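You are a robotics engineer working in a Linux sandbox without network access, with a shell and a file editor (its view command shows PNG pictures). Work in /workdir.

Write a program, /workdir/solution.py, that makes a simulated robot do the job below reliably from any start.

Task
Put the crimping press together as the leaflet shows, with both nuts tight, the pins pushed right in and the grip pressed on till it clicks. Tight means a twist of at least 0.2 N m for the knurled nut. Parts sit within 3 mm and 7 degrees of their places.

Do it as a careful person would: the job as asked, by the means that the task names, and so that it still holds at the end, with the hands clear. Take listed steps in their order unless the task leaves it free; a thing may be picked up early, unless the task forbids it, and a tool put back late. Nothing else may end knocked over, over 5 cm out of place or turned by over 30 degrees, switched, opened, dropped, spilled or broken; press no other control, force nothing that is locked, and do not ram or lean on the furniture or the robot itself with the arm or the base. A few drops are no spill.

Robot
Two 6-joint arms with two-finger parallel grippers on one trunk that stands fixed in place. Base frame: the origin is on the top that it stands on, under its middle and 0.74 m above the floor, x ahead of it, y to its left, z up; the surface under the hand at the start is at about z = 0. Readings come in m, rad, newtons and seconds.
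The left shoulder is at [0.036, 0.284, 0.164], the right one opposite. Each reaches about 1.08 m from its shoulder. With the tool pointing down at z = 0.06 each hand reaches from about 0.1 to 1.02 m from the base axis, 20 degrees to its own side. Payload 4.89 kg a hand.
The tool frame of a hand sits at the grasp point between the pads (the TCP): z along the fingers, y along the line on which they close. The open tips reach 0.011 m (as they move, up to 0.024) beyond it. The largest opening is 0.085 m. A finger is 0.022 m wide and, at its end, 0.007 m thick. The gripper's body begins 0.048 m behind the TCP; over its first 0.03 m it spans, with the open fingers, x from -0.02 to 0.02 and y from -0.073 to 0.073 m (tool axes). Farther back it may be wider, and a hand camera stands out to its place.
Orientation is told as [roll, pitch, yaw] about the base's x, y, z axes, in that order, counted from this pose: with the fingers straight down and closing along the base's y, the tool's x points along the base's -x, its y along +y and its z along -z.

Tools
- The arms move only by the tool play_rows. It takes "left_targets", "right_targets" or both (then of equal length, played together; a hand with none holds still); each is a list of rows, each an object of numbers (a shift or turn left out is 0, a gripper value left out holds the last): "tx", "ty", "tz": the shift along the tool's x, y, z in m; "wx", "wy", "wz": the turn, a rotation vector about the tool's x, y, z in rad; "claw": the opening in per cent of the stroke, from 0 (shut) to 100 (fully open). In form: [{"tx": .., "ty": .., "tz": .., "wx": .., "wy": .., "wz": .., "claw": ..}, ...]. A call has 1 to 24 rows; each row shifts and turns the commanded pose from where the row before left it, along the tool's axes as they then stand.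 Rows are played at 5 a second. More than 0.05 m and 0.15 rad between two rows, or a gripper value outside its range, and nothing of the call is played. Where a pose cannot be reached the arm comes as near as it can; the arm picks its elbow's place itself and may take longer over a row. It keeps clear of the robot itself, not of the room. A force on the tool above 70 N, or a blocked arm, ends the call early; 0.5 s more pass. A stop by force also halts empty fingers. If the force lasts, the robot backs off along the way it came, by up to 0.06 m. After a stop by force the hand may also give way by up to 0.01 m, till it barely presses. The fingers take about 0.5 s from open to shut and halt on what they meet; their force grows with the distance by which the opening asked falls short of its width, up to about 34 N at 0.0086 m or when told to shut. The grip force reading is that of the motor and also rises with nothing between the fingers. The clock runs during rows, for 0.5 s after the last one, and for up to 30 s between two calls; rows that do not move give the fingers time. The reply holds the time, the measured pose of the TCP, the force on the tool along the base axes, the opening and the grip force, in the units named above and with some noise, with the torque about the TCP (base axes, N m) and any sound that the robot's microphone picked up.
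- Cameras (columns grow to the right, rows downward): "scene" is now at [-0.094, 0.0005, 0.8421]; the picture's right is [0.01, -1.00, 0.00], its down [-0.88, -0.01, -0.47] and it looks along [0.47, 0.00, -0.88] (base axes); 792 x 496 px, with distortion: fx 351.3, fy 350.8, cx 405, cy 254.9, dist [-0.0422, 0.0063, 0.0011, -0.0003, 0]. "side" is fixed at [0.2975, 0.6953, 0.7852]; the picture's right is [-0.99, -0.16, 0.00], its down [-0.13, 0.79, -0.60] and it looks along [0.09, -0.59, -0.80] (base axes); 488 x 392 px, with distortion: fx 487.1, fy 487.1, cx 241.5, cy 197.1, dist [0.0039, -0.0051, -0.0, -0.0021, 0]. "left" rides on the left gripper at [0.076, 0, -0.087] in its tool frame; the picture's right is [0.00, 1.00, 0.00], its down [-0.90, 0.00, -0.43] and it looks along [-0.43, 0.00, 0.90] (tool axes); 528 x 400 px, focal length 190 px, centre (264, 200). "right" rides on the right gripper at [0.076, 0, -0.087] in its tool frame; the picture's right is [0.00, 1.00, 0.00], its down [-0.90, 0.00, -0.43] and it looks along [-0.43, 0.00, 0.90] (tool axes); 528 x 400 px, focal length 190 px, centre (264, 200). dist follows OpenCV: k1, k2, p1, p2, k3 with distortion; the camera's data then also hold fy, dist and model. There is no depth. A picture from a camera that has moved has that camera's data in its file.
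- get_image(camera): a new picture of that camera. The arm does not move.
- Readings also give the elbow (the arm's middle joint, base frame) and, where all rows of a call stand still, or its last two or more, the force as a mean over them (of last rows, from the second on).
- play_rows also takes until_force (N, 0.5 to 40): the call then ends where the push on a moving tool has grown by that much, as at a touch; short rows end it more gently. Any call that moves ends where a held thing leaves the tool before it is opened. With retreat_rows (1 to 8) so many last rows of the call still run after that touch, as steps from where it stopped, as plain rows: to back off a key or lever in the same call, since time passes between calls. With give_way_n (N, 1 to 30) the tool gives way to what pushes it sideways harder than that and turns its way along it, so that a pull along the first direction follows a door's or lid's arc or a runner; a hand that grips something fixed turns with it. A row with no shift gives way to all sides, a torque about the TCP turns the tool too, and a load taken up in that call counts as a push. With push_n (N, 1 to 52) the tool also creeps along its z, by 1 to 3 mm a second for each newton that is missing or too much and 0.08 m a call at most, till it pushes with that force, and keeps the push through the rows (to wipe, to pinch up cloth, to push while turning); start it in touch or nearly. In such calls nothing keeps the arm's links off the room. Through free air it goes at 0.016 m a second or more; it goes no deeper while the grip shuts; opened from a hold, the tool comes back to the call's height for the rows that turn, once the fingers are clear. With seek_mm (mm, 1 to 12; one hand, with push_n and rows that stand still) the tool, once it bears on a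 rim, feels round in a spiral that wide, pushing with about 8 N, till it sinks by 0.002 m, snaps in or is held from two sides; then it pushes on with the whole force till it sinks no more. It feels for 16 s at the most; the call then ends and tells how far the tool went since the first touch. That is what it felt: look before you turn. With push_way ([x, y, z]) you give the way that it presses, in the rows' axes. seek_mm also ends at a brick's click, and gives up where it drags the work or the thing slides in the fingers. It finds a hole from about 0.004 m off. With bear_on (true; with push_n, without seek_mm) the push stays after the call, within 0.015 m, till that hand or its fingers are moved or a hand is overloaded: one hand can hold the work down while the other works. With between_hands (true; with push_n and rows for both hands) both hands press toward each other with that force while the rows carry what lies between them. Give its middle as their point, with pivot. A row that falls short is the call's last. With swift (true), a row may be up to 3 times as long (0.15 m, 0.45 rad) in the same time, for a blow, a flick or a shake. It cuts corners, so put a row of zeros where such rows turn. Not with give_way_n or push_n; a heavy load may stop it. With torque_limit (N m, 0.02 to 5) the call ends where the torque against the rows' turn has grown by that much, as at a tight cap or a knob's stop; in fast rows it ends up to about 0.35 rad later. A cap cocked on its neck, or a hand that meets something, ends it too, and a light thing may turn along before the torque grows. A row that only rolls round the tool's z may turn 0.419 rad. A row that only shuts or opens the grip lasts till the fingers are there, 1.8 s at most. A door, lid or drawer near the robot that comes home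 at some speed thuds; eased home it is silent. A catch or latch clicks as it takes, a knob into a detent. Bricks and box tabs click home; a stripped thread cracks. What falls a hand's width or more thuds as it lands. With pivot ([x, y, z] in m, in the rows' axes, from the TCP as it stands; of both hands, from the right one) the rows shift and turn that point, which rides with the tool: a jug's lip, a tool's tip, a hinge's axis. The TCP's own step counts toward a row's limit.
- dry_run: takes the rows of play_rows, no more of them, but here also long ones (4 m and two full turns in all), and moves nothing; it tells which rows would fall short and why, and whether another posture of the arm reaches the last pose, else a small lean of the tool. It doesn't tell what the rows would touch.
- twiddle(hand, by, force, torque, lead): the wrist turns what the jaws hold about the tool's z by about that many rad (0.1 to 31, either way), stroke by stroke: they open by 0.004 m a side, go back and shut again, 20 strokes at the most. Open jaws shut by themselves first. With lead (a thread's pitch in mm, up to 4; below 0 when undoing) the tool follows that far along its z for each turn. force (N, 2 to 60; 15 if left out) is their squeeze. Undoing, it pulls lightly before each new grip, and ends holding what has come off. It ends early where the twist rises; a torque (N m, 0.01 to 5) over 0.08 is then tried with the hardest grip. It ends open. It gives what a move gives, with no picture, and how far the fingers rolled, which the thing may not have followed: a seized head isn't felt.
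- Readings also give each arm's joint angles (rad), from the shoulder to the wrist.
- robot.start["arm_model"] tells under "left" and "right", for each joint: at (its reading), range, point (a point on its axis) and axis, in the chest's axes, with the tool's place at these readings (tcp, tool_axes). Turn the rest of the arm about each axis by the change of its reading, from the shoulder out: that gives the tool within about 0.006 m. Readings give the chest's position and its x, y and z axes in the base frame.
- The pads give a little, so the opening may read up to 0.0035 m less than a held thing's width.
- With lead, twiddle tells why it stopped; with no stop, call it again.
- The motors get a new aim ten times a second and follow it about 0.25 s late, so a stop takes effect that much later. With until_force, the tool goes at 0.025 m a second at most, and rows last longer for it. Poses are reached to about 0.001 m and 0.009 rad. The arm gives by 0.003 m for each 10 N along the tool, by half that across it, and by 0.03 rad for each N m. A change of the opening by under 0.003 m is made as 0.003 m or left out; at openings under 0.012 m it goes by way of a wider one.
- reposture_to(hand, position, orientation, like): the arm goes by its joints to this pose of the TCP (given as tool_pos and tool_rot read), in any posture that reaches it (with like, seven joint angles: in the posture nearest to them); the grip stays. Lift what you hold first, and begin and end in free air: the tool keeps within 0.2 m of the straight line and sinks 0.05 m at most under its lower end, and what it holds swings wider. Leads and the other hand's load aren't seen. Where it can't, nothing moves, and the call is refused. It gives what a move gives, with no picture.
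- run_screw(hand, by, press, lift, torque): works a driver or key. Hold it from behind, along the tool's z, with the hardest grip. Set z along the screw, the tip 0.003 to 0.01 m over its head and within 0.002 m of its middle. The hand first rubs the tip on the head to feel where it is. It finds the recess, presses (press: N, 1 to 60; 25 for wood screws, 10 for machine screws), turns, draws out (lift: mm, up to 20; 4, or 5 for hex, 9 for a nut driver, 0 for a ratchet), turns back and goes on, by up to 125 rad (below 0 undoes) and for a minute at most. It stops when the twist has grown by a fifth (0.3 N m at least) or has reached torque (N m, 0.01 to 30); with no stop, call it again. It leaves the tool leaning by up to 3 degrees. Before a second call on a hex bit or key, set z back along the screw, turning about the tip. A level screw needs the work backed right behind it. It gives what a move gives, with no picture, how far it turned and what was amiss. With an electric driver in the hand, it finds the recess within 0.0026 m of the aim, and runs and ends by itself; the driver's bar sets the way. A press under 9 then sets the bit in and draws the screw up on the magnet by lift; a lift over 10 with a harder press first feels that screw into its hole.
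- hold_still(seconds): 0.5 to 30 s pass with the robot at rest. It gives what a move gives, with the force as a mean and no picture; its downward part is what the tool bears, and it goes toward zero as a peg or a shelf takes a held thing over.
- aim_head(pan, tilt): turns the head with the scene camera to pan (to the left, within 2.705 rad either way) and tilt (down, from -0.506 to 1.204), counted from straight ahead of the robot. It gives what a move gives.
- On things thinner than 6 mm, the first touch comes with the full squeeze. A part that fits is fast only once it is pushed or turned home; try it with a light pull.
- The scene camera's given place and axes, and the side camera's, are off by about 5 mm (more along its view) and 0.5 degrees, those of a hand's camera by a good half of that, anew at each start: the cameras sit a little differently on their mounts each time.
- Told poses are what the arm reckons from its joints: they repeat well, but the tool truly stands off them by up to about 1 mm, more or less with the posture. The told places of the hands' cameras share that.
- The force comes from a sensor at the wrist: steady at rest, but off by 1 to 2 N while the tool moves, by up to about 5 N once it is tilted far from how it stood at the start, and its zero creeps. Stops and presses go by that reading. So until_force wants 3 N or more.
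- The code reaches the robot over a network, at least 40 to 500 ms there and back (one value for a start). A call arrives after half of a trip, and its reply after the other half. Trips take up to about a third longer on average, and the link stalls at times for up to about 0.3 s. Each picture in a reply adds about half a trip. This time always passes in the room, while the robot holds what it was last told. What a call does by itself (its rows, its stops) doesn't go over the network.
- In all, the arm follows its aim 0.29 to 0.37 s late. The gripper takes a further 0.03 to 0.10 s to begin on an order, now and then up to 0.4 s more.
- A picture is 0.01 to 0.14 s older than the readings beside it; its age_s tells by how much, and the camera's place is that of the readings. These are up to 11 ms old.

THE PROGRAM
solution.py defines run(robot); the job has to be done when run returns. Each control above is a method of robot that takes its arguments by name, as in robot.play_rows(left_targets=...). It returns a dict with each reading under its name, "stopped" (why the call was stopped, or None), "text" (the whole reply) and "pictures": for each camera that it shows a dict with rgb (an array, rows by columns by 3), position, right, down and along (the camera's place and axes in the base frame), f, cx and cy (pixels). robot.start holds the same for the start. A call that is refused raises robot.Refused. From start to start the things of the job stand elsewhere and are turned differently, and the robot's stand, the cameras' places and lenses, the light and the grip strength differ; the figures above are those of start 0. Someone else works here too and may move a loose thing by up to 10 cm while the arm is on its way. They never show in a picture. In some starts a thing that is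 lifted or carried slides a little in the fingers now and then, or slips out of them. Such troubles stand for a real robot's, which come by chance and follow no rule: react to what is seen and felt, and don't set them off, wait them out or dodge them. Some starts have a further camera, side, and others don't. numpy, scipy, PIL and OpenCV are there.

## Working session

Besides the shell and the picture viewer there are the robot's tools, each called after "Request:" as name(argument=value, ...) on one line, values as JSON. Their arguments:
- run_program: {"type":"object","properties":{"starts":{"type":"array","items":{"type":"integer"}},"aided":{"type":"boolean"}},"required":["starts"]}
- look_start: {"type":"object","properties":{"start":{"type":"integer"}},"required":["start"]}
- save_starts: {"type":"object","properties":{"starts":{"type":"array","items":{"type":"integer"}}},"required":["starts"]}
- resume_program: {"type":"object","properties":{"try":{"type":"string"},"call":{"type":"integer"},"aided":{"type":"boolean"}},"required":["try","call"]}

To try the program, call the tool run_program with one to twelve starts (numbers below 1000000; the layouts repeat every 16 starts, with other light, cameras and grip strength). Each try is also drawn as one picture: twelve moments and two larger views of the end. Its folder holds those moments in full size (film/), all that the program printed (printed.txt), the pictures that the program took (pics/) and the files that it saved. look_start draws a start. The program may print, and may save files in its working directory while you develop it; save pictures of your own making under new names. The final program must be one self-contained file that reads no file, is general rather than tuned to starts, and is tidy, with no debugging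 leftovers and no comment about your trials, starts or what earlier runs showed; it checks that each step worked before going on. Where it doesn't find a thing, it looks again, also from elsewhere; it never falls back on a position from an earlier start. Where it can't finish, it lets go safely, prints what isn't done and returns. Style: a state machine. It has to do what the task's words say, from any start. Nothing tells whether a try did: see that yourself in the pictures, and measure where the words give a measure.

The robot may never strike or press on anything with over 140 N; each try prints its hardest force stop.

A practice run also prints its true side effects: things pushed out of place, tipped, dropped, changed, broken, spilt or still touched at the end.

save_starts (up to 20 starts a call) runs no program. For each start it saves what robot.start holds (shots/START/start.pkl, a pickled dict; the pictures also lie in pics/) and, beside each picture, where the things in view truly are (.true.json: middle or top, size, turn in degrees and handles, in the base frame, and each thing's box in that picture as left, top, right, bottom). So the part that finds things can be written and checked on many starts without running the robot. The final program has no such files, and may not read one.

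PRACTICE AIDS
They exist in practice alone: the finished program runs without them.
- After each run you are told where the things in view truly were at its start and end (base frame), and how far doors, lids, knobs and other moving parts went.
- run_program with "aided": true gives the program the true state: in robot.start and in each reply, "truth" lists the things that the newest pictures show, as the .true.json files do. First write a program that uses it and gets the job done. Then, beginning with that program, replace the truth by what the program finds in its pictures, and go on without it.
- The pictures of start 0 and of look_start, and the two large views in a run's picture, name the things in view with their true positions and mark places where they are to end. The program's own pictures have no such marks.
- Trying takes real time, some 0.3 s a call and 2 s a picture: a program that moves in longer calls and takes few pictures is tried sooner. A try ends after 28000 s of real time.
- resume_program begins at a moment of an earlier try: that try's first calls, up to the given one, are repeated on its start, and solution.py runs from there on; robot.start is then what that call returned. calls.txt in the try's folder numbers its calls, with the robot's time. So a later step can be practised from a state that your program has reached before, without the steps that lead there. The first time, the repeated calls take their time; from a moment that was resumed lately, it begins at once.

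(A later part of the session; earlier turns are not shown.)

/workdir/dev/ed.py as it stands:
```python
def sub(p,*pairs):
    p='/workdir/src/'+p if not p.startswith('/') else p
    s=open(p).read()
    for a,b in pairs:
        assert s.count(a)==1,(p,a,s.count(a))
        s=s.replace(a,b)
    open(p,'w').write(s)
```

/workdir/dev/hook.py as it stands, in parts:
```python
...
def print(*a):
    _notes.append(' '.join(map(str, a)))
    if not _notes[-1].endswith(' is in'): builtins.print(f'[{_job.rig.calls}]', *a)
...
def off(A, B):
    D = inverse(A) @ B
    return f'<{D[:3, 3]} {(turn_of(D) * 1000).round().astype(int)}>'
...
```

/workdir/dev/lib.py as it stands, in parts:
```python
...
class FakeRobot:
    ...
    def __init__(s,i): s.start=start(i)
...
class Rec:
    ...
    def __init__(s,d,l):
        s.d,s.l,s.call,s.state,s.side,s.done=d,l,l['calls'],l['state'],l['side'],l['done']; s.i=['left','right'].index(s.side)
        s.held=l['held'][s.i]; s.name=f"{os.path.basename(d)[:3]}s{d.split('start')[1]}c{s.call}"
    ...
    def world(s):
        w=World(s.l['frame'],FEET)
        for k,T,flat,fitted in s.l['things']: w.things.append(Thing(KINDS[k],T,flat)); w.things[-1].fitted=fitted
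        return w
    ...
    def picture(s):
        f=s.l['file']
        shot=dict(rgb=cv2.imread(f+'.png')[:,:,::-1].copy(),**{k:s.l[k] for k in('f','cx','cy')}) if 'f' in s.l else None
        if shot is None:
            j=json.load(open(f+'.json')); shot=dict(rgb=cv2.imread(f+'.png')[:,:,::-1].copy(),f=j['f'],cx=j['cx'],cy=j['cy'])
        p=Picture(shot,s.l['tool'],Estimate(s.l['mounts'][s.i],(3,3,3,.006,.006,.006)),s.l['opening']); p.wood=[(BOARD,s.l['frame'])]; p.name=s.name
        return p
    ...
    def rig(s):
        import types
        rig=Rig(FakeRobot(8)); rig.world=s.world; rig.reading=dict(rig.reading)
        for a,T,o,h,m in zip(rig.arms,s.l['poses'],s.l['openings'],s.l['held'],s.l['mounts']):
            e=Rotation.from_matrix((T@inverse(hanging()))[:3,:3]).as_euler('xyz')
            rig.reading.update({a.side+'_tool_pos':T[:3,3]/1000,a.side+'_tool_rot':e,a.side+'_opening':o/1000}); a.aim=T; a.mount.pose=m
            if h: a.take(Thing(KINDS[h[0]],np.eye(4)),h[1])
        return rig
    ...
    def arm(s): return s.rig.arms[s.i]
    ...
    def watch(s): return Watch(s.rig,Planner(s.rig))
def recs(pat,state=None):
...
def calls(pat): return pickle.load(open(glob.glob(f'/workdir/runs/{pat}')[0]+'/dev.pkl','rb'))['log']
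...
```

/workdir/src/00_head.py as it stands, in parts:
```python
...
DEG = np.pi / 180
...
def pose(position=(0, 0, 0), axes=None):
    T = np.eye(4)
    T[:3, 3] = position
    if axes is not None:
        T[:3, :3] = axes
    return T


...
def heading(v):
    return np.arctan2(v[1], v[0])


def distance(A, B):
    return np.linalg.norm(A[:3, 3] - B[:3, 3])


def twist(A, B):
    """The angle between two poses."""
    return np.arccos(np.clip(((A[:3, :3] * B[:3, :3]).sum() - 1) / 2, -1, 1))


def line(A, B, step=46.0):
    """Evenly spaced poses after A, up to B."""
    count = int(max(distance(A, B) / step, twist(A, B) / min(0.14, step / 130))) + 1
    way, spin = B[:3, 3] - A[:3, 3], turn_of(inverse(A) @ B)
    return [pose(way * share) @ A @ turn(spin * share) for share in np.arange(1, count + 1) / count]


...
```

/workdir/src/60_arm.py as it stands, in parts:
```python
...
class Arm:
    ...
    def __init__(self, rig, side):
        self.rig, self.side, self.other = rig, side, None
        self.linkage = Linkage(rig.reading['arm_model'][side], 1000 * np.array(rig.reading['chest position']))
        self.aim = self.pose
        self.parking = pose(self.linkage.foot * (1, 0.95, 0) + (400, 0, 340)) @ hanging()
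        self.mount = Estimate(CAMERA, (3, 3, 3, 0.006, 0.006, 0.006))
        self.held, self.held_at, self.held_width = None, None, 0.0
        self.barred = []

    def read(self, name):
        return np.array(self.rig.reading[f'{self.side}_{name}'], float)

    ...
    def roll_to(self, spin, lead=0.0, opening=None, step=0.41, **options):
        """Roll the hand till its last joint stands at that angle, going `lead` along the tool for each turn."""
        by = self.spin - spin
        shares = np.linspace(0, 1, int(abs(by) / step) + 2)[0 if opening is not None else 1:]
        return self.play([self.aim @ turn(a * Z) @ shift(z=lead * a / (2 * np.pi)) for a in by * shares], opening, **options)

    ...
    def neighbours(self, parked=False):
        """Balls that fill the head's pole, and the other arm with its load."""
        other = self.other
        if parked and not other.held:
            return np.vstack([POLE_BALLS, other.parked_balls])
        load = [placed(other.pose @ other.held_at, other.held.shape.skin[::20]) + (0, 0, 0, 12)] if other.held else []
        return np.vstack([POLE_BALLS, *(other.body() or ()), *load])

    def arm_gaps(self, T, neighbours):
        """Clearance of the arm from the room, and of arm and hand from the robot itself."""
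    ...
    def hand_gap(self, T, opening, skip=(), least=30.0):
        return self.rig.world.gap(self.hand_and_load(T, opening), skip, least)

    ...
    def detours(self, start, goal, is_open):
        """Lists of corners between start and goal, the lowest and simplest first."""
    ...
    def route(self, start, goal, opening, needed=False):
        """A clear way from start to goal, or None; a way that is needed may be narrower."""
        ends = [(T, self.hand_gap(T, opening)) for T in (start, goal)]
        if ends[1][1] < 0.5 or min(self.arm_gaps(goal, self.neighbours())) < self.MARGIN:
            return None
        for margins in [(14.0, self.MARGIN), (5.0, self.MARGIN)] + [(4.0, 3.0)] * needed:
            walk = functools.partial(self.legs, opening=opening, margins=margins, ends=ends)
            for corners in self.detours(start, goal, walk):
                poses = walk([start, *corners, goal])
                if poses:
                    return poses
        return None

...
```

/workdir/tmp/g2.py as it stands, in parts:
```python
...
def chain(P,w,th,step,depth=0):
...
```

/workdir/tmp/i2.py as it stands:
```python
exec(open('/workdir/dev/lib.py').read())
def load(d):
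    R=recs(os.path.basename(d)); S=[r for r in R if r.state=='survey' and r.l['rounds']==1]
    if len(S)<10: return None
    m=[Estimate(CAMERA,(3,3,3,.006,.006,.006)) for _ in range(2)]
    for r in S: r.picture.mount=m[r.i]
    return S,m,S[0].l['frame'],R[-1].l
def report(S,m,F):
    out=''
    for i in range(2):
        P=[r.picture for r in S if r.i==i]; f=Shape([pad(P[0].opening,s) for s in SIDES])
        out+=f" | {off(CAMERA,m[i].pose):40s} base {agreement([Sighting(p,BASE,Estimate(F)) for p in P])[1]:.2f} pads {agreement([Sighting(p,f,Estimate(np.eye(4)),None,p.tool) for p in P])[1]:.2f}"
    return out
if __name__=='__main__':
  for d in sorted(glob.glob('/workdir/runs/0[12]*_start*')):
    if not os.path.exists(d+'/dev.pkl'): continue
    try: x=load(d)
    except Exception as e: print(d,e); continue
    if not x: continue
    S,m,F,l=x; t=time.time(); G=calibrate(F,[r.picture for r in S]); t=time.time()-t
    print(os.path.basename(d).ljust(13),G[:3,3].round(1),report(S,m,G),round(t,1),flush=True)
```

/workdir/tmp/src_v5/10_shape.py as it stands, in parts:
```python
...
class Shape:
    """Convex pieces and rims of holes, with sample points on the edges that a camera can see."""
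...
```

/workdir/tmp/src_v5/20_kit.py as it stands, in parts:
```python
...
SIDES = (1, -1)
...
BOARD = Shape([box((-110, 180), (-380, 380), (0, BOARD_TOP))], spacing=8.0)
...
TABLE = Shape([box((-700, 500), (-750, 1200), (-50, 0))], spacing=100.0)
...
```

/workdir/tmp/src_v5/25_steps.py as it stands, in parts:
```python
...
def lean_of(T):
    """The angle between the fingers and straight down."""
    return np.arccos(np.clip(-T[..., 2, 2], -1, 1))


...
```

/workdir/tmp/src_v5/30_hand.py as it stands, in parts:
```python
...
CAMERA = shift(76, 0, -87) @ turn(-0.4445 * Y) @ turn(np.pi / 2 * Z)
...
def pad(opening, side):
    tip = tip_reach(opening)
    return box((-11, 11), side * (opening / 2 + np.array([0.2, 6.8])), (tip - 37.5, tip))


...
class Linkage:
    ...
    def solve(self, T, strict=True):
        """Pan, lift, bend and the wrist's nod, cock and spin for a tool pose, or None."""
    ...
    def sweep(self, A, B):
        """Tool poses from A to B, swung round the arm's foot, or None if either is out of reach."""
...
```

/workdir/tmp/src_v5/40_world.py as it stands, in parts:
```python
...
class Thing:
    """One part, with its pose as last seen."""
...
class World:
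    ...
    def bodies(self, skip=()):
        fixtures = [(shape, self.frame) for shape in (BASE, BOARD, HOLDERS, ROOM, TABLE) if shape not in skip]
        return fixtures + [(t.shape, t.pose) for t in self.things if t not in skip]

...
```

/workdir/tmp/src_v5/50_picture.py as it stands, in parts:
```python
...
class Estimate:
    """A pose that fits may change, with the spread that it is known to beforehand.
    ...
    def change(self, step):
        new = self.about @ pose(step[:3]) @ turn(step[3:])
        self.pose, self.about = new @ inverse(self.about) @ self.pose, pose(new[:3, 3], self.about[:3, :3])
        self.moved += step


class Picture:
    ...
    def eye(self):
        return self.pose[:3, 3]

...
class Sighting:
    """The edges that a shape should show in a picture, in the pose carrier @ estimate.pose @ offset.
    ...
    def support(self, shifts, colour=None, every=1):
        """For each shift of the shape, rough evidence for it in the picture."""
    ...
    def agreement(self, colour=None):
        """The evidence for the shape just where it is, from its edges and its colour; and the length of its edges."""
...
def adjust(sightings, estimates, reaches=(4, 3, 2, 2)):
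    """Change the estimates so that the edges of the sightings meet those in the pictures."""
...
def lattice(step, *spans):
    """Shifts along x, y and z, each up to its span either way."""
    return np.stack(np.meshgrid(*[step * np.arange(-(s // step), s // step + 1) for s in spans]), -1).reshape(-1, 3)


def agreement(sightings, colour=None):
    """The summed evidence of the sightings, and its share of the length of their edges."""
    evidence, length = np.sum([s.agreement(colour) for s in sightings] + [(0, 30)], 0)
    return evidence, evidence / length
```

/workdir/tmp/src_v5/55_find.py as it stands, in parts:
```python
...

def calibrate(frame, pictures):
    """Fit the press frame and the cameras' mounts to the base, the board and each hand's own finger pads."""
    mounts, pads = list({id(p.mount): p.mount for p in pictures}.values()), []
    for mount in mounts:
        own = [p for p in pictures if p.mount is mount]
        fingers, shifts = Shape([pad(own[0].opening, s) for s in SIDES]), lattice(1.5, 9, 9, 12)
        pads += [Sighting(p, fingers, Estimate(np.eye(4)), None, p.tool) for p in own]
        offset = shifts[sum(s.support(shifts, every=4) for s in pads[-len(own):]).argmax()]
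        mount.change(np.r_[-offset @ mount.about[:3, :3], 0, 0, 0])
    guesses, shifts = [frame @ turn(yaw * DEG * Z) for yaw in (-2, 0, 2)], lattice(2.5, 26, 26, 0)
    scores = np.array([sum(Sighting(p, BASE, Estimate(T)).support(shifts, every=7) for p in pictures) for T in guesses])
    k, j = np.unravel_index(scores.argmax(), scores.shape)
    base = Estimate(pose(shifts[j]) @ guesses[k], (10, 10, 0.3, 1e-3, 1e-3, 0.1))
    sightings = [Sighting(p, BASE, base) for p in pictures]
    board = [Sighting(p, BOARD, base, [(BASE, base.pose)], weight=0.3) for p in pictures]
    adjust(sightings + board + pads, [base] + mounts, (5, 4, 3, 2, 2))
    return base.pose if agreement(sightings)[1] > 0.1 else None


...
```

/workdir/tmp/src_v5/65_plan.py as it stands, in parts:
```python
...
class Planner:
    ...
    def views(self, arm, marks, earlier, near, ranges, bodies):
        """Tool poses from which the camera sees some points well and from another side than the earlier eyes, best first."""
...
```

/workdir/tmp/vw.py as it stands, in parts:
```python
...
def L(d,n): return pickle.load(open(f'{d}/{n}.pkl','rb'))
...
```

```bash
cd /workdir && export OMP_NUM_THREADS=1 && cat > tmp/i3.py <<'EOF'
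__name__='x'; exec(open('/workdir/tmp/i2.py').read())
for d in ['022_start125','022_start136','014_start3','020_start42','022_start110']:
  S,m,F,l=load('/workdir/runs/'+d)
  for i in range(2):
    own=[r.picture for r in S if r.i==i]
    fingers, shifts = Shape([pad(own[0].opening, s) for s in SIDES]), lattice(1.5, 9, 9, 12)
    pads=[Sighting(p, fingers, Estimate(np.eye(4)), None, p.tool) for p in own]
    for every in (4,1):
      t=time.time(); m[i].__init__(CAMERA,m[i].spread); sup=sum(s.support(shifts,every=every) for s in pads)*every; out=[]
      for _ in range(4):
        k=sup.argmax(); m[i].__init__(CAMERA,m[i].spread); m[i].change(np.r_[-shifts[k]@m[i].about[:3,:3],0,0,0]); adjust(pads,[m[i]],(3,2,2))
        out.append(f'{shifts[k]} {sup[k]:.0f} -> {off(CAMERA,m[i].pose)} {agreement(pads)[1]:.2f}'); sup[np.linalg.norm(shifts-shifts[k],axis=1)<3.5]=-1e9
      print(d,i,every,round(time.time()-t,1),*out,sep='\n    ')
EOF
python3 tmp/i3.py
```

```text
022_start125
    0
    4
    0.6
    [-4.5  3.   3. ] 863 -> <[-5.19 -1.93 -4.44] [ 7 15 -9]> 0.14
    [ 0.   0.  -1.5] 857 -> <[-0.32 -0.47  0.76] [ 0 -3 -2]> 0.30
    [-4.5 -1.5  3. ] 574 -> <[ 3.72 -1.89 -4.51] [  7 -15   2]> 0.13
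    [ 0.  0. -9.] 367 -> <[ 2.06 -2.36  7.17] [ 12 -13  17]> 0.06
022_start125
    0
    1
    1.4
    [ 0.   0.  -1.5] 1229 -> <[-0.32 -0.47  0.76] [ 0 -3 -2]> 0.30
    [-4.5  3.   3. ] 846 -> <[-5.19 -1.93 -4.44] [ 7 15 -9]> 0.14
    [-4.5 -1.5  3. ] 505 -> <[ 3.72 -1.89 -4.51] [  7 -15   2]> 0.13
    [ 0.  0. -6.] 237 -> <[ 3.92 -2.18  5.01] [  0 -15  42]> 0.14
022_start125
    1
    4
    0.5
    [ 3.  -1.5 -4.5] 1566 -> <[1.11 0.23 5.36] [-3  3 -2]> 0.40
    [-1.5 -4.5 -1.5] 613 -> <[ 5.34 -0.69  0.47] [  9 -10   5]> 0.14
    [-1.5  1.5  0. ] 603 -> <[-3.5  -0.45 -0.28] [  5   9 -26]> 0.12
    [ 3.  -1.5  1.5] 289 -> <[ 1.21  3.44 -0.57] [1 4 2]> 0.10
022_start125
    1
    1
    1.3
    [ 3.  -1.5 -4.5] 1668 -> <[1.11 0.23 5.36] [-3  3 -2]> 0.40
    [-1.5  1.5  0. ] 490 -> <[-3.5  -0.45 -0.28] [  5   9 -26]> 0.12
    [-1.5 -4.5 -1.5] 424 -> <[ 5.34 -0.69  0.47] [  9 -10   5]> 0.14
    [ 3.  -1.5 -9. ] 254 -> <[ 1.16 -0.86  8.34] [ 1  2 -2]> 0.13
022_start136
    0
    4
    0.6
    [-1.5 -4.5  1.5] 1272 -> <[ 4.05 -2.3   0.07] [-23   1   2]> 0.25
    [ 1.5 -3.   0. ] 796 -> <[ 0.68 -1.23  0.32] [-12  23  -9]> 0.21
    [-4.5 -1.5  6. ] 760 -> <[-2.42 -0.98 -7.17] [  6  26 -12]> 0.10
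    [ 0.  -4.5 -3. ] 758 -> <[ 6.18 -1.87  2.51] [-7 -6 23]> 0.13
022_start136
    0
    1
    1.2
    [ 0.  -4.5  1.5] 1233 -> <[ 4.01 -2.32  0.07] [-23   1   2]> 0.25
    [-4.5 -1.5  4.5] 651 -> <[-0.44 -2.54 -5.79] [-1 18  1]> 0.09
    [ 0.  -4.5 -3. ] 529 -> <[ 6.18 -1.87  2.51] [-7 -6 23]> 0.13
    [-4.5 -7.5  6. ] 445 -> <[11.31 -0.75 -6.56] [  5 -24  22]> 0.12
022_start136
    1
    4
    0.6
    [1.5 0.  3. ] 1308 -> <[-0.13 -0.51 -1.4 ] [-18   3   1]> 0.24
    [-4.5  3.   7.5] 870 -> <[-6.7   0.23 -8.27] [  3  25 -20]> 0.11
    [ 1.5  0.  -3. ] 598 -> <[-1.42 -2.28  3.61] [-12  14   0]> 0.07
    [-4.5 -3.   6. ] 558 -> <[ 5.17  1.07 -7.93] [ 18 -20  -5]> 0.08
022_start136
    1
    1
    1.2
    [0. 0. 3.] 1353 -> <[-0.07 -0.7  -1.3 ] [-20   3   1]> 0.24
    [-4.5  3.   7.5] 781 -> <[-6.7   0.23 -8.27] [  3  25 -20]> 0.11
    [3. 0. 0.] 583 -> <[ 0.39  2.13 -0.54] [11 -1  3]> 0.14
    [-4.5 -3.   6. ] 527 -> <[ 5.17  1.07 -7.93] [ 18 -20  -5]> 0.08
014_start3
    0
    4
    0.6
    [ 1.5  0.  -3. ] 946 -> <[ 0.16 -2.39  3.97] [-23   5   0]> 0.23
    [-3. -3.  0.] 516 -> <[ 6.06 -0.88 -2.46] [ 15 -21  -2]> 0.11
    [-3.   1.5  1.5] 506 -> <[-6.28 -1.2  -3.05] [  6  29 -14]> 0.13
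    [ 3.  -1.5 -6. ] 442 -> <[0.71 0.67 4.44] [10  2  3]> 0.16
014_start3
    0
    1
    1.2
    [ 1.5 -1.5 -3. ] 962 -> <[ 1.43 -2.5   3.93] [-24  -4   5]> 0.23
    [-3.   1.5  0. ] 496 -> <[-4.6  -1.76 -2.19] [ 6 26  5]> 0.11
    [-3. -3.  0.] 439 -> <[ 6.06 -0.88 -2.46] [ 15 -21  -2]> 0.11
    [-4.5  3.   3. ] 313 -> <[-8.11 -0.09 -3.91] [ 11  34 -36]> 0.12
014_start3
    1
    4
    0.5
    [ 0.   1.5 -1.5] 1577 -> <[-1.36 -0.92  1.76] [-4  0  1]> 0.34
    [-3.   4.5  3. ] 611 -> <[-7.82 -1.17 -3.86] [  5  20 -22]> 0.10
    [ 1.5  1.5 -9. ] 488 -> <[-2.82 -2.38  7.33] [  9   5 -12]> 0.13
    [ 3.  0. -6.] 437 -> <[-1.16  2.58  5.4 ] [24 11  3]> 0.04
014_start3
    1
    1
    1.2
    [ 0.   1.5 -1.5] 1665 -> <[-1.36 -0.92  1.76] [-4  0  1]> 0.34
    [-4.5  4.5  3. ] 596 -> <[-7.67 -1.62 -3.73] [  0  18 -24]> 0.10
    [-4.5 -1.5  3. ] 450 -> <[ 4.3  -1.8  -4.37] [  4 -15  28]> 0.13
    [ 1.5  1.5 -9. ] 448 -> <[-2.82 -2.38  7.33] [  9   5 -12]> 0.13
020_start42
    0
    4
    0.4
    [-1.5  0.   6. ] 1327 -> <[ 0.42 -1.48 -4.36] [-15  -2  -2]> 0.23
    [-1.5  0.   1.5] 963 -> <[ 0.32  2.38 -4.12] [28 -1 -3]> 0.18
    [-7.5  3.  10.5] 761 -> <[ -6.48  -0.68 -11.55] [  7  22 -20]> 0.11
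    [-6.  -3.   7.5] 480 -> <[ 6.98 -2.91 -9.65] [ -8 -31   3]> 0.09
020_start42
    0
    1
    1.0
    [-1.5  0.   4.5] 1303 -> <[ 0.36 -1.66 -4.31] [-16  -2  -2]> 0.24
    [-1.5  0.   0. ] 724 -> <[ 0.05 -0.99 -1.2 ] [ 8  0 -4]> 0.09
    [-7.5  3.   9. ] 633 -> <[ -6.74  -1.49 -11.23] [  0  23 -23]> 0.11
    [-6. -3.  9.] 420 -> <[  7.39  -0.26 -11.63] [ 11 -27  15]> 0.10
020_start42
    1
    4
    0.6
    [-3.  -3.  -1.5] 1442 -> <[ 2.66 -3.47  0.92] [-5  1 -2]> 0.28
    [-6.  0.  3.] 606 -> <[-4.97 -4.67 -4.95] [ -3  35 -21]> 0.11
    [-1.5 -3.  -7.5] 558 -> <[ 0.8  -6.43  6.46] [-10  12 -13]> 0.07
    [-7.5 -6.   1.5] 487 -> <[ 6.73 -4.43 -4.78] [12 -8  4]> 0.12
020_start42
    1
    1
    1.2
    [-3.  -3.  -1.5] 1440 -> <[ 2.66 -3.47  0.92] [-5  1 -2]> 0.28
    [-7.5  0.   3. ] 590 -> <[-4.98 -4.72 -4.94] [ -4  35 -21]> 0.11
    [-1.5 -3.  -9. ] 469 -> <[ 2.83 -5.4   6.65] [4 5 6]> 0.07
    [ 0.  -3.  -4.5] 425 -> <[ 0.43 -1.64  2.68] [  8  19 -12]> 0.10
022_start110
    0
    4
    0.5
    [-1.5  0.   0. ] 929 -> <[-2.75 -0.7  -0.74] [11 25 -9]> 0.23
    [-6.   1.5  4.5] 662 -> <[-3.93 -4.1  -6.16] [-1 19 -2]> 0.12
    [-6. -3.  3.] 590 -> <[ 4.65 -3.4  -6.42] [ 7 -8  7]> 0.14
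    [ 0.  -1.5 -3. ] 553 -> <[-1.99 -0.46  1.16] [  7  23 -12]> 0.08
022_start110
    0
    1
    1.2
    [-1.5 -1.5  0. ] 1007 -> <[ 0.42 -1.73 -1.08] [1 5 3]> 0.30
    [-6.   1.5  4.5] 582 -> <[-3.93 -4.1  -6.16] [-1 19 -2]> 0.12
    [-6. -3.  3.] 551 -> <[ 4.65 -3.4  -6.42] [ 7 -8  7]> 0.14
    [ 0.  0. -3.] 268 -> <[3.63 0.43 1.  ] [ 16 -21  15]> 0.08
022_start110
    1
    4
    0.6
    [-3.  0.  6.] 967 -> <[-3.21  2.02 -7.53] [ 20  23 -15]> 0.25
    [-1.5 -1.5  9. ] 725 -> <[ 3.43  2.28 -9.17] [  7 -13  15]> 0.10
    [-7.5  1.5 12. ] 550 -> <[ -3.92  -1.07 -13.78] [ 9 15 -4]> 0.11
    [-1.5 -1.5  3. ] 475 -> <[ 1.24  1.09 -4.84] [15  6 15]> 0.06
022_start110
    1
    1
    1.2
    [-3.   0.   7.5] 1162 -> <[ 0.1  -0.32 -7.79] [-4  3 -1]> 0.28
    [-3.  0.  3.] 665 -> <[-3.2  -0.9  -4.23] [  4  13 -34]> 0.18
    [-7.5  1.5 12. ] 480 -> <[ -3.92  -1.07 -13.78] [ 9 15 -4]> 0.11
    [-7.5 -3.  12. ] 413 -> <[  4.36  -0.82 -13.99] [13 -9  4]> 0.14
```

```bash
cd /workdir && export OMP_NUM_THREADS=1 && cat > tmp/ed1.py <<'EOF'
exec(open('dev/ed.py').read())
sub('55_find.py',
('''def calibrate(frame, pictures):''','''def set_by_pads(pictures):
    """Shift a camera's mount till its hand's own finger pads show where they are; gives the sightings of the pads."""
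    mount, shifts = pictures[0].mount, lattice(1.5, 9, 9, 12)
    fingers = Shape([pad(pictures[0].opening, s) for s in SIDES])

    def sightings(offset):
        estimate = Estimate(pose(offset), (1, 1, 1, 0.004, 0.004, 0.004))
        return [Sighting(p, fingers, estimate, None, p.tool) for p in pictures]

    def fit(offset):
        seen = sightings(offset)
        adjust(seen, [seen[0].estimate], (2, 2))
        return agreement(seen)[0]

    support = sum(s.support(shifts) for s in sightings(0 * Z))
    mount.change(np.r_[-max(shifts[np.argsort(-support)[:16]], key=fit) @ mount.about[:3, :3], 0, 0, 0])
    return sightings(0 * Z)


def calibrate(frame, pictures):'''),
('''    mounts, pads = list({id(p.mount): p.mount for p in pictures}.values()), []
    for mount in mounts:
        own = [p for p in pictures if p.mount is mount]
        fingers, shifts = Shape([pad(own[0].opening, s) for s in SIDES]), lattice(1.5, 9, 9, 12)
        pads += [Sighting(p, fingers, Estimate(np.eye(4)), None, p.tool) for p in own]
        offset = shifts[sum(s.support(shifts, every=4) for s in pads[-len(own):]).argmax()]
        mount.change(np.r_[-offset @ mount.about[:3, :3], 0, 0, 0])
''','''    mounts = list(dict.fromkeys(p.mount for p in pictures))
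    pads = [sighting for mount in mounts for sighting in set_by_pads([p for p in pictures if p.mount is mount])]
'''),
("for p in pictures) for T in guesses])","for p in pictures) for T in guesses])"),
("support(shifts, every=7) for p in pictures) for T in guesses])","support(shifts, every=5) for p in pictures) for T in guesses])"),
)
EOF
python3 tmp/ed1.py; python3 tmp/i2.py > tmp/cal_new.txt; python3 - <<'EOF'
import re
for a,b in zip(open('/workdir/tmp/cal_old.txt'),open('/workdir/tmp/cal_new.txt')):
    f=lambda s:[float(x) for x in re.findall(r'-?\d+\.?\d*',s[13:])]
    A,B=f(a),f(b)
    if len(A)<10: continue
    d=max(abs(x-y) for i,(x,y) in enumerate(zip(A,B)) if i in(0,1,2,3,4,5,11,12,13))
    print(a[:13],round(d,2),B[9:11],B[17:20], '' if d<0.3 else '\n'+a+b)
EOF
```

```text
014_start10   0.0 [0.3, 0.27] [0.32, 0.26, 5.9] 
014_start2    0.0 [0.33, 0.34] [0.34, 0.28, 5.4] 
014_start3    0.0 [0.21, 0.21] [0.36, 0.34, 5.4] 
014_start6    0.01 [0.29, 0.23] [0.37, 0.39, 4.9] 
014_start8    0.01 [0.37, 0.35] [0.36, 0.29, 5.8] 
014_start9    0.01 [0.27, 0.23] [0.34, 0.25, 6.0] 
017_start0    0.01 [0.28, 0.22] [0.31, 0.26, 5.8] 
017_start15   0.01 [0.37, 0.32] [0.34, 0.25, 5.8] 
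017_start4    0.01 [0.3, 0.23] [0.34, 0.27, 6.0] 
017_start6    0.01 [0.3, 0.23] [0.37, 0.38, 6.1] 
017_start7    0.0 [0.34, 0.27] [0.33, 0.27, 5.1] 
017_start8    0.01 [0.35, 0.35] [0.35, 0.29, 6.0] 
018_start0    0.01 [0.29, 0.22] [0.34, 0.26, 6.3] 
018_start1    0.01 [0.38, 0.4] [0.34, 0.27, 5.7] 
018_start13   0.0 [0.34, 0.34] [0.37, 0.32, 5.8] 
018_start6    0.1 [0.28, 0.24] [0.36, 0.38, 6.0] 
018_start7    0.0 [0.36, 0.27] [0.3, 0.27, 6.1] 
018_start9    0.0 [0.29, 0.23] [0.33, 0.25, 6.1] 
020_start34   0.01 [0.34, 0.27] [0.34, 0.25, 5.3] 
020_start35   0.0 [0.33, 0.29] [0.36, 0.31, 5.3] 
020_start36   0.01 [0.33, 0.33] [0.35, 0.36, 5.9] 
020_start37   0.0 [0.35, 0.27] [0.33, 0.27, 6.1] 
020_start40   0.0 [0.37, 0.35] [0.38, 0.31, 5.9] 
020_start42   0.0 [0.27, 0.22] [0.32, 0.28, 5.9] 
020_start43   0.1 [0.34, 0.27] [0.38, 0.31, 5.7] 
020_start44   0.0 [0.35, 0.38] [0.34, 0.33, 6.5] 
020_start46   0.01 [0.26, 0.23] [0.35, 0.33, 6.6] 
020_start47   0.0 [0.35, 0.26] [0.37, 0.36, 6.2] 
020_start48   0.01 [0.33, 0.28] [0.36, 0.27, 5.9] 
020_start57   0.01 [0.32, 0.3] [0.36, 0.39, 5.8] 
022_start100  0.01 [0.35, 0.27] [0.32, 0.25, 6.2] 
022_start107  0.0 [0.35, 0.3] [0.36, 0.36, 6.5] 
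022_start108  0.01 [0.33, 0.26] [0.37, 0.29, 5.9] 
022_start110  0.0 [0.35, 0.3] [0.36, 0.28, 6.3] 
022_start111  0.0 [0.31, 0.24] [0.33, 0.3, 6.0] 
022_start112  0.0 [0.33, 0.33] [0.37, 0.34, 6.1] 
022_start114  0.01 [0.34, 0.26] [0.38, 0.29, 5.9] 
022_start115  0.01 [0.36, 0.31] [0.36, 0.27, 6.0] 
022_start121  0.01 [0.35, 0.31] [0.39, 0.34, 6.2] 
022_start125  4.31 [0.37, 0.3] [0.36, 0.4, 6.4] 
022_start125  [320.1 -64.9   0.3]  | <[-5.14 -3.55 -3.33] [-12  17   0]>      base 0.22 pads 0.12 | <[1.05 0.27 5.33] [-3  3 -3]>            base 0.36 pads 0.40 2.6
022_start125  [320.3 -64.9  -0.2]  | <[-0.83 -0.11  0.56] [ 4  1 -4]>         base 0.37 pads 0.30 | <[1.16 0.22 5.41] [-3  2 -2]>            base 0.36 pads 0.40 6.4

022_start132  0.0 [0.29, 0.23] [0.36, 0.28, 6.6] 
022_start136  0.01 [0.26, 0.23] [0.27, 0.23, 6.4] 
```

```bash
cd /workdir && export OMP_NUM_THREADS=1 && cat > tmp/h2.py <<'EOF'
exec(open('/workdir/dev/lib.py').read())
R=recs(sys.argv[1])
r=[x for x in R if x.call==int(sys.argv[2])][0]; rig=r.rig; L=r.arm
print([ (T[:3,3].round(), round(lean_of(T)/DEG), round(heading(-T[:3,0])/DEG)) for T in r.l['poses']], L.linkage.solve(L.aim,False))
start,goal,opening=L.aim,L.parking,L.opening
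nb=L.neighbours()
print('gaps',L.arm_gaps(start,nb),L.arm_gaps(goal,nb))
fw=L.route(goal,start,opening)
print('forward',fw is not None,'back',L.route(start,goal,opening,True) is not None)
if fw:
    for T in fw: print(T[:3,3].round(), round(lean_of(T)/DEG), np.round(L.arm_gaps(T,nb),1), round(L.hand_gap(T,opening),1), L.linkage.solve(T,False))
ends=[(T,L.hand_gap(T,opening)) for T in(start,goal)]
walk=functools.partial(L.legs,opening=opening,margins=(4,3),ends=ends)
for corners in L.detours(start,goal,walk):
    st=[start,*corners,goal]; msg=[]
    for A,B in zip(st,st[1:]):
        if distance(A,B)+100*twist(A,B)>0.01:
            leg=line(A,B) if twist(A,B)<0.2 and distance(A,B)<250 else L.linkage.sweep(A,B)
            if leg is None: msg.append('none'); continue
            msg.append((round(min(min(L.arm_gaps(T,nb)) for T in leg)), round(min(L.hand_gap(T,opening) for T in leg))))
    print([tuple(c[:3,3].round().astype(int).tolist()) for c in corners],msg)
EOF
python3 tmp/h2.py 022_start111 254; python3 tmp/h2.py 022_start125 114 | head -3
```

```text
[(array([230., 142., 257.]), 48, -20), (array([325., 110., 196.]), 10, 0)] [-0.91 -0.67  2.62  0.75  0.41  0.4 ]
gaps (30.0, np.float64(21.178571322110926)) (30.0, np.float64(87.1360771806307))
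forward False back False
[(230, 142, 257), (460, 399, 340)] [(-26, 30)]
[(230, 142, 282), (460, 399, 340)] [(10, 30), (-25, 30)]
[(230, 142, 307), (460, 399, 340)] [(8, 30), (-26, 30)]
[(230, 142, 332), (460, 399, 340)] [(8, 30), (-14, 30)]
[(230, 142, 357), (460, 399, 357)] [(8, 30), (-9, 30), (30, 30)]
[(230, 142, 382), (460, 399, 382)] [(8, 30), (-5, 30), (30, 30)]
[(230, 142, 407), (460, 399, 407)] [(8, 30), (-3, 30), (30, 30)]
[(396, 243, 280)] [(-37, 30), (30, 30)]
[(195, 154, 291), (396, 243, 280), (460, 399, 390)] [(29, 30), (-26, 30), (30, 30), (30, 30)]
[(230, 142, 257), (230, 142, 357), (396, 243, 280), (460, 399, 440), (460, 399, 340)] [(8, 30), (-18, 30), (30, 30), (30, 30)]
[(503, 188, 280)] [(-69, 30), (30, 30)]
[(195, 154, 291), (503, 188, 280), (460, 399, 390)] [(29, 30), (-74, 30), (30, 30), (30, 30)]
[(230, 142, 257), (230, 142, 357), (503, 188, 280), (460, 399, 440), (460, 399, 340)] [(8, 30), (-73, 30), (30, 30), (30, 30)]
[(396, 243, 380)] [(-30, 30), (30, 30)]
[(195, 154, 291), (396, 243, 380), (460, 399, 390)] [(29, 30), (-18, 30), (30, 30), (30, 30)]
[(230, 142, 257), (230, 142, 357), (396, 243, 380), (460, 399, 440), (460, 399, 340)] [(8, 30), (-9, 30), (30, 30), (30, 30)]
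[(503, 188, 380)] [(-74, 30), (30, 30)]
[(195, 154, 291), (503, 188, 380), (460, 399, 390)] [(29, 30), (-67, 30), (30, 30), (30, 30)]
[(230, 142, 257), (230, 142, 357), (503, 188, 380), (460, 399, 440), (460, 399, 340)] [(8, 30), (-73, 30), (30, 30), (30, 30)]
[(array([289., -64.,  84.]), 1, 0), (array([ 404., -104.,  193.]), 35, 160)] [ 0.27  0.18  1.76 -0.51  0.34  2.61]
gaps (30.0, np.float64(41.30419613068523)) (30.0, np.float64(87.1360771806307))
forward True back True
```

```bash
cd /workdir && export OMP_NUM_THREADS=1 && cat > tmp/h4.py <<'EOF'
exec(open('/workdir/dev/lib.py').read())
R=recs(sys.argv[1]); c=int(sys.argv[2])
r0=[x for x in R if x.call==c-2][0]; r=[x for x in R if x.call==c][0]
L=r0.rig.arms[r.i]; print(L.aim[:3,3], r0.l['aims'][r.i][:3,3], L.opening, r.l['aims'][r.i][:3,3])
goal=r.l['aims'][r.i]; nb=L.neighbours()
for T in r0.watch.planner.views(L,Thing(r0.arm.held.kind,r0.arm.pose@r0.arm.held_at).marks,[r0.picture.eye],L.aim,(190,230,280),r0.world.bodies([TABLE,BOARD])+L.other.screen):
    fw=L.route(L.aim,T,L.opening); print(T[:3,3].round(),fw is not None)
    if fw: break
for T in fw: print(T[:3,3].round(), round(lean_of(T)/DEG), np.round(L.arm_gaps(T,nb),1), round(L.hand_gap(T,L.opening),1), L.linkage.solve(T,False))
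EOF
python3 tmp/h4.py 022_start111 254; python3 tmp/h4.py 022_start125 114; python3 - <<'EOF'
exec(open('/workdir/dev/lib.py').read())
for c in calls('022_start111'):
    if 250<=c[0]<=255: print(c[0],c[1],c[2],round(c[4],1),[l for l in c[3].split('\n') if l.startswith(('left_tool','stopped'))])
EOF
```

```text
[459.5 399.1 340.7] [459.9 399.1 340. ] 24.7 [229.9 141.7 257.3]
[223. 109. 258.] False
[177. 109. 276.] False
[229. 143. 258.] True
[460. 399. 378.] 0 [30.  87.2] 30.0 [ 0.29 -0.27  1.72  0.   -0.   -0.28]
[460. 399. 416.] 0 [30.  87.2] 30.0 [ 0.29 -0.25  1.61  0.   -0.   -0.28]
[460. 399. 416.] 0 [30.  87.2] 30.0 [ 0.29 -0.25  1.61  0.   -0.   -0.28]
[445. 359. 416.] 5 [30.  83.9] 30.0 [ 0.16 -0.31  1.67  0.07  0.05 -0.21]
[426. 322. 416.] 10 [30.  80.6] 30.0 [ 0.03 -0.37  1.74  0.14  0.1  -0.14]
[404. 288. 416.] 15 [30.  58.7] 30.0 [-0.09 -0.43  1.8   0.22  0.14 -0.06]
[380. 257. 416.] 20 [30.  28.7] 30.0 [-0.22 -0.49  1.86  0.29  0.19  0.01]
[352. 230. 416.] 25 [30.  13.9] 30.0 [-0.35 -0.55  1.93  0.36  0.24  0.09]
[323. 207. 416.] 29 [30.  10.7] 30.0 [-0.48 -0.61  1.99  0.43  0.28  0.17]
[292. 188. 416.] 34 [30.  26.8] 30.0 [-0.62 -0.66  2.06  0.5   0.33  0.25]
[260. 173. 416.] 39 [30.  42.6] 30.0 [-0.75 -0.71  2.12  0.57  0.38  0.33]
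[227. 162. 416.] 43 [30.  56.2] 30.0 [-0.89 -0.76  2.18  0.64  0.43  0.41]
[194. 156. 416.] 48 [30.  52.2] 30.0 [-1.03 -0.81  2.24  0.71  0.49  0.5 ]
[194. 156. 416.] 48 [30.  52.2] 30.0 [-1.03 -0.81  2.24  0.71  0.49  0.5 ]
[194. 156. 374.] 48 [30.  52.2] 30.0 [-1.03 -0.82  2.35  0.71  0.49  0.5 ]
[194. 156. 333.] 48 [30. 49.] 30.0 [-1.03 -0.82  2.45  0.71  0.49  0.5 ]
[194. 156. 291.] 48 [30.  43.1] 30.0 [-1.03 -0.8   2.56  0.71  0.49  0.5 ]
[194. 156. 291.] 48 [30.  43.1] 30.0 [-1.03 -0.8   2.56  0.71  0.49  0.5 ]
[212. 149. 274.] 48 [30. 29.] 30.0 [-0.96 -0.75  2.59  0.74  0.44  0.44]
[229. 143. 258.] 48 [30.  21.2] 30.0 [-0.9  -0.68  2.63  0.76  0.4   0.39]
[ 460.8 -399.3  339.6] [ 460.1 -399.   340. ] 85.1 [ 403.8 -103.7  193.4]
[ 404. -104.  193.] True
[ 463. -386.  333.] 2 [30.  88.3] 30.0 [-0.27 -0.25  1.82 -0.02  0.02  0.4 ]
[ 465. -373.  326.] 3 [30.  89.4] 30.0 [-0.24 -0.23  1.82 -0.05  0.03  0.51]
[ 466. -360.  320.] 5 [30.  90.4] 30.0 [-0.22 -0.22  1.82 -0.07  0.05  0.61]
[ 467. -347.  313.] 6 [30. 91.] 30.0 [-0.19 -0.2   1.81 -0.09  0.06  0.72]
[ 467. -334.  306.] 8 [30.  91.7] 30.0 [-0.17 -0.18  1.81 -0.12  0.08  0.82]
[ 467. -320.  300.] 10 [30.  93.1] 30.0 [-0.14 -0.16  1.81 -0.14  0.09  0.93]
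[ 467. -307.  293.] 11 [30.  94.3] 30.0 [-0.12 -0.14  1.81 -0.16  0.11  1.04]
[ 466. -293.  286.] 13 [30.  95.3] 30.0 [-0.09 -0.12  1.8  -0.19  0.12  1.14]
[ 464. -279.  280.] 14 [30.  96.3] 30.0 [-0.07 -0.1   1.8  -0.21  0.14  1.25]
[ 463. -266.  273.] 16 [30.  97.2] 30.0 [-0.04 -0.08  1.8  -0.24  0.15  1.35]
[ 460. -252.  266.] 18 [30.  98.2] 30.0 [-0.02 -0.06  1.8  -0.26  0.17  1.46]
[ 457. -238.  260.] 19 [30.  99.2] 30.0 [ 0.01 -0.04  1.79 -0.28  0.18  1.56]
[ 454. -224.  253.] 21 [ 30.  100.1] 30.0 [ 0.03 -0.02  1.79 -0.31  0.2   1.67]
[ 451. -211.  246.] 22 [ 30.  101.1] 30.0 [ 0.06  0.01  1.79 -0.33  0.21  1.78]
[ 446. -197.  240.] 24 [ 30. 102.] 30.0 [ 0.09  0.03  1.78 -0.35  0.23  1.88]
[ 442. -183.  233.] 26 [ 30.  102.9] 30.0 [ 0.11  0.05  1.78 -0.38  0.24  1.99]
[ 437. -170.  226.] 27 [ 30.  103.8] 30.0 [ 0.14  0.07  1.78 -0.4   0.26  2.09]
[ 431. -157.  220.] 29 [30.  98.2] 30.0 [ 0.16  0.09  1.78 -0.43  0.28  2.2 ]
[ 425. -143.  213.] 30 [30.  83.5] 30.0 [ 0.19  0.11  1.77 -0.45  0.29  2.3 ]
[ 418. -130.  206.] 32 [30.  68.3] 30.0 [ 0.21  0.14  1.77 -0.47  0.31  2.41]
[ 411. -117.  200.] 33 [30. 54.] 30.0 [ 0.24  0.16  1.76 -0.5   0.32  2.51]
[ 404. -104.  193.] 35 [30.  41.1] 30.0 [ 0.27  0.18  1.76 -0.52  0.34  2.62]
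250 play_rows {'until_force': 20.0} 468.9 ['left_tool_pos: [0.4596, 0.3991, 0.3407]', 'left_tool_rot: [0.0, -0.002, 0.005]']
251 play_rows {} 473.3 ['left_tool_pos: [0.4595, 0.3991, 0.3407]', 'left_tool_rot: [0.0, -0.002, 0.005]']
252 get_image {'camera': 'right'} 473.3 []
253 play_rows {} 483.2 ['left_tool_pos: [0.2299, 0.1417, 0.2573]', 'left_tool_rot: [0.003, -0.838, -0.344]']
254 get_image {'camera': 'left'} 483.2 []
255 play_rows {} 487.4 ['left_tool_pos: [0.2299, 0.1417, 0.2574]', 'left_tool_rot: [0.003, -0.838, -0.344]']
```

```bash
cd /workdir && export OMP_NUM_THREADS=1 && cat > tmp/ed1.py <<'EOF'
exec(open('dev/ed.py').read())
sub('60_arm.py',
("        self.barred = []\n\n    def read","        self.barred, self.trail = [], []\n\n    def read"),
('''        """A clear way from start to goal, or None; a way that is needed may be narrower."""''',
 '''        """A clear way from start to goal, or None.  A way that is needed may be narrower, or lead back along the last ones."""'''),
("""            for corners in self.detours(start, goal, walk):
                poses = walk([start, *corners, goal])
                if poses:
""","""            for corners in itertools.chain(self.detours(start, goal, walk), itertools.accumulate(self.trail * needed)):
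                poses = walk([start, *corners, goal])
                if poses:
                    self.trail = [[goal, *corners[::-1], start], *self.trail[:2]]
"""),
("        shares = np.linspace(0, 1, int(abs(by) / step) + 2)[0 if opening is not None else 1:]\n",
 "        shares = np.linspace(0, 1, min(int(abs(by) / step) + 2, 24))[0 if opening is not None else 1:]\n"),
)
EOF
python3 tmp/ed1.py; python3 - <<'EOF'
exec(open('/workdir/dev/lib.py').read())
for c in calls('022_start107'):
    if 343<=c[0]<=352: print(c[0],c[1],c[2],round(c[4],1),[l for l in c[3].split('\n') if l.startswith(('right_joint','right_tool','right_open','stopped'))])
R=recs('022_start111'); r0=[x for x in R if x.call==252][0]; r=[x for x in R if x.call==254][0]
L=r0.rig.arms[0]
for T in r0.watch.planner.views(L,Thing(r0.arm.held.kind,r0.arm.pose@r0.arm.held_at).marks,[r0.picture.eye],L.aim,(190,230,280),r0.world.bodies([TABLE,BOARD])+L.other.screen):
    if L.route(L.aim,T,L.opening): break
A=r.arm; A.trail=L.trail; w=A.route(A.aim,A.parking,A.opening,True); print(len(w))
EOF
```

```text
343 play_rows {'torque_limit': 0.15000000000000002} 781.3 ['right_tool_pos: [0.3206, -0.1403, 0.1687]', 'right_tool_rot: [0.0, 0.0, -2.435]', 'right_opening: 0.026', 'right_joint angles: [0.463, -0.229, 0.0, 2.239, 2.011, 1.571, 2.899]']
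344 play_rows {} 785.7 ['right_tool_pos: [0.3204, -0.1395, 0.1696]', 'right_tool_rot: [-0.002, -0.004, -2.922]', 'right_opening: 0.0351', 'right_joint angles: [0.463, -0.229, 0.0, 2.236, 2.004, 1.569, -2.897]']
345 play_rows {} 787.3 ['right_tool_pos: [0.3206, -0.1403, 0.1697]', 'right_tool_rot: [-0.002, -0.004, -2.922]', 'right_opening: 0.026', 'right_joint angles: [0.461, -0.229, 0.0, 2.236, 2.004, 1.569, -2.899]']
346 play_rows {'torque_limit': 0.15000000000000002} 790.1 ['right_tool_pos: [0.3196, -0.1403, 0.1693]', 'right_tool_rot: [-0.004, 0.002, -0.026]', 'right_opening: 0.0252', 'right_joint angles: [0.466, -0.23, 0.0, 2.239, 2.005, 1.574, 0.492]', 'stopped in row 11 (right hand): the torque grew by the amount asked; the commanded pose is now the measured one']
347 play_rows {} 793.3 ['right_tool_pos: [0.3197, -0.1401, 0.1704]', 'right_tool_rot: [0.002, -0.004, -2.815]', 'right_opening: 0.0344', 'right_joint angles: [0.464, -0.23, 0.0, 2.236, 2.002, 1.571, -3.004]']
348 play_rows {} 794.8 ['right_tool_pos: [0.3197, -0.1403, 0.1705]', 'right_tool_rot: [0.0, -0.004, -2.817]', 'right_opening: 0.026', 'right_joint angles: [0.464, -0.232, 0.0, 2.236, 2.002, 1.571, -3.004]']
350 play_rows {} 796.7 ['right_tool_pos: [0.3197, -0.1403, 0.1705]', 'right_tool_rot: [0.0, -0.004, -2.817]', 'right_opening: 0.0372', 'right_joint angles: [0.464, -0.232, 0.0, 2.236, 2.002, 1.571, -3.004]']
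351 play_rows {'until_force': 15.0} 799.9 ['right_tool_pos: [0.3195, -0.1405, 0.2197]', 'right_tool_rot: [0.0, -0.004, -2.817]', 'right_opening: 0.0372', 'right_joint angles: [0.464, -0.283, 0.0, 2.138, 1.852, 1.571, -3.004]']
352 play_rows {} 801.0 ['right_tool_pos: [0.3195, -0.1405, 0.2197]', 'right_tool_rot: [0.0, -0.003, -3.016]', 'right_opening: 0.0372', 'right_joint angles: [0.463, -0.283, 0.0, 2.138, 1.852, 1.571, -2.805]']
24
```

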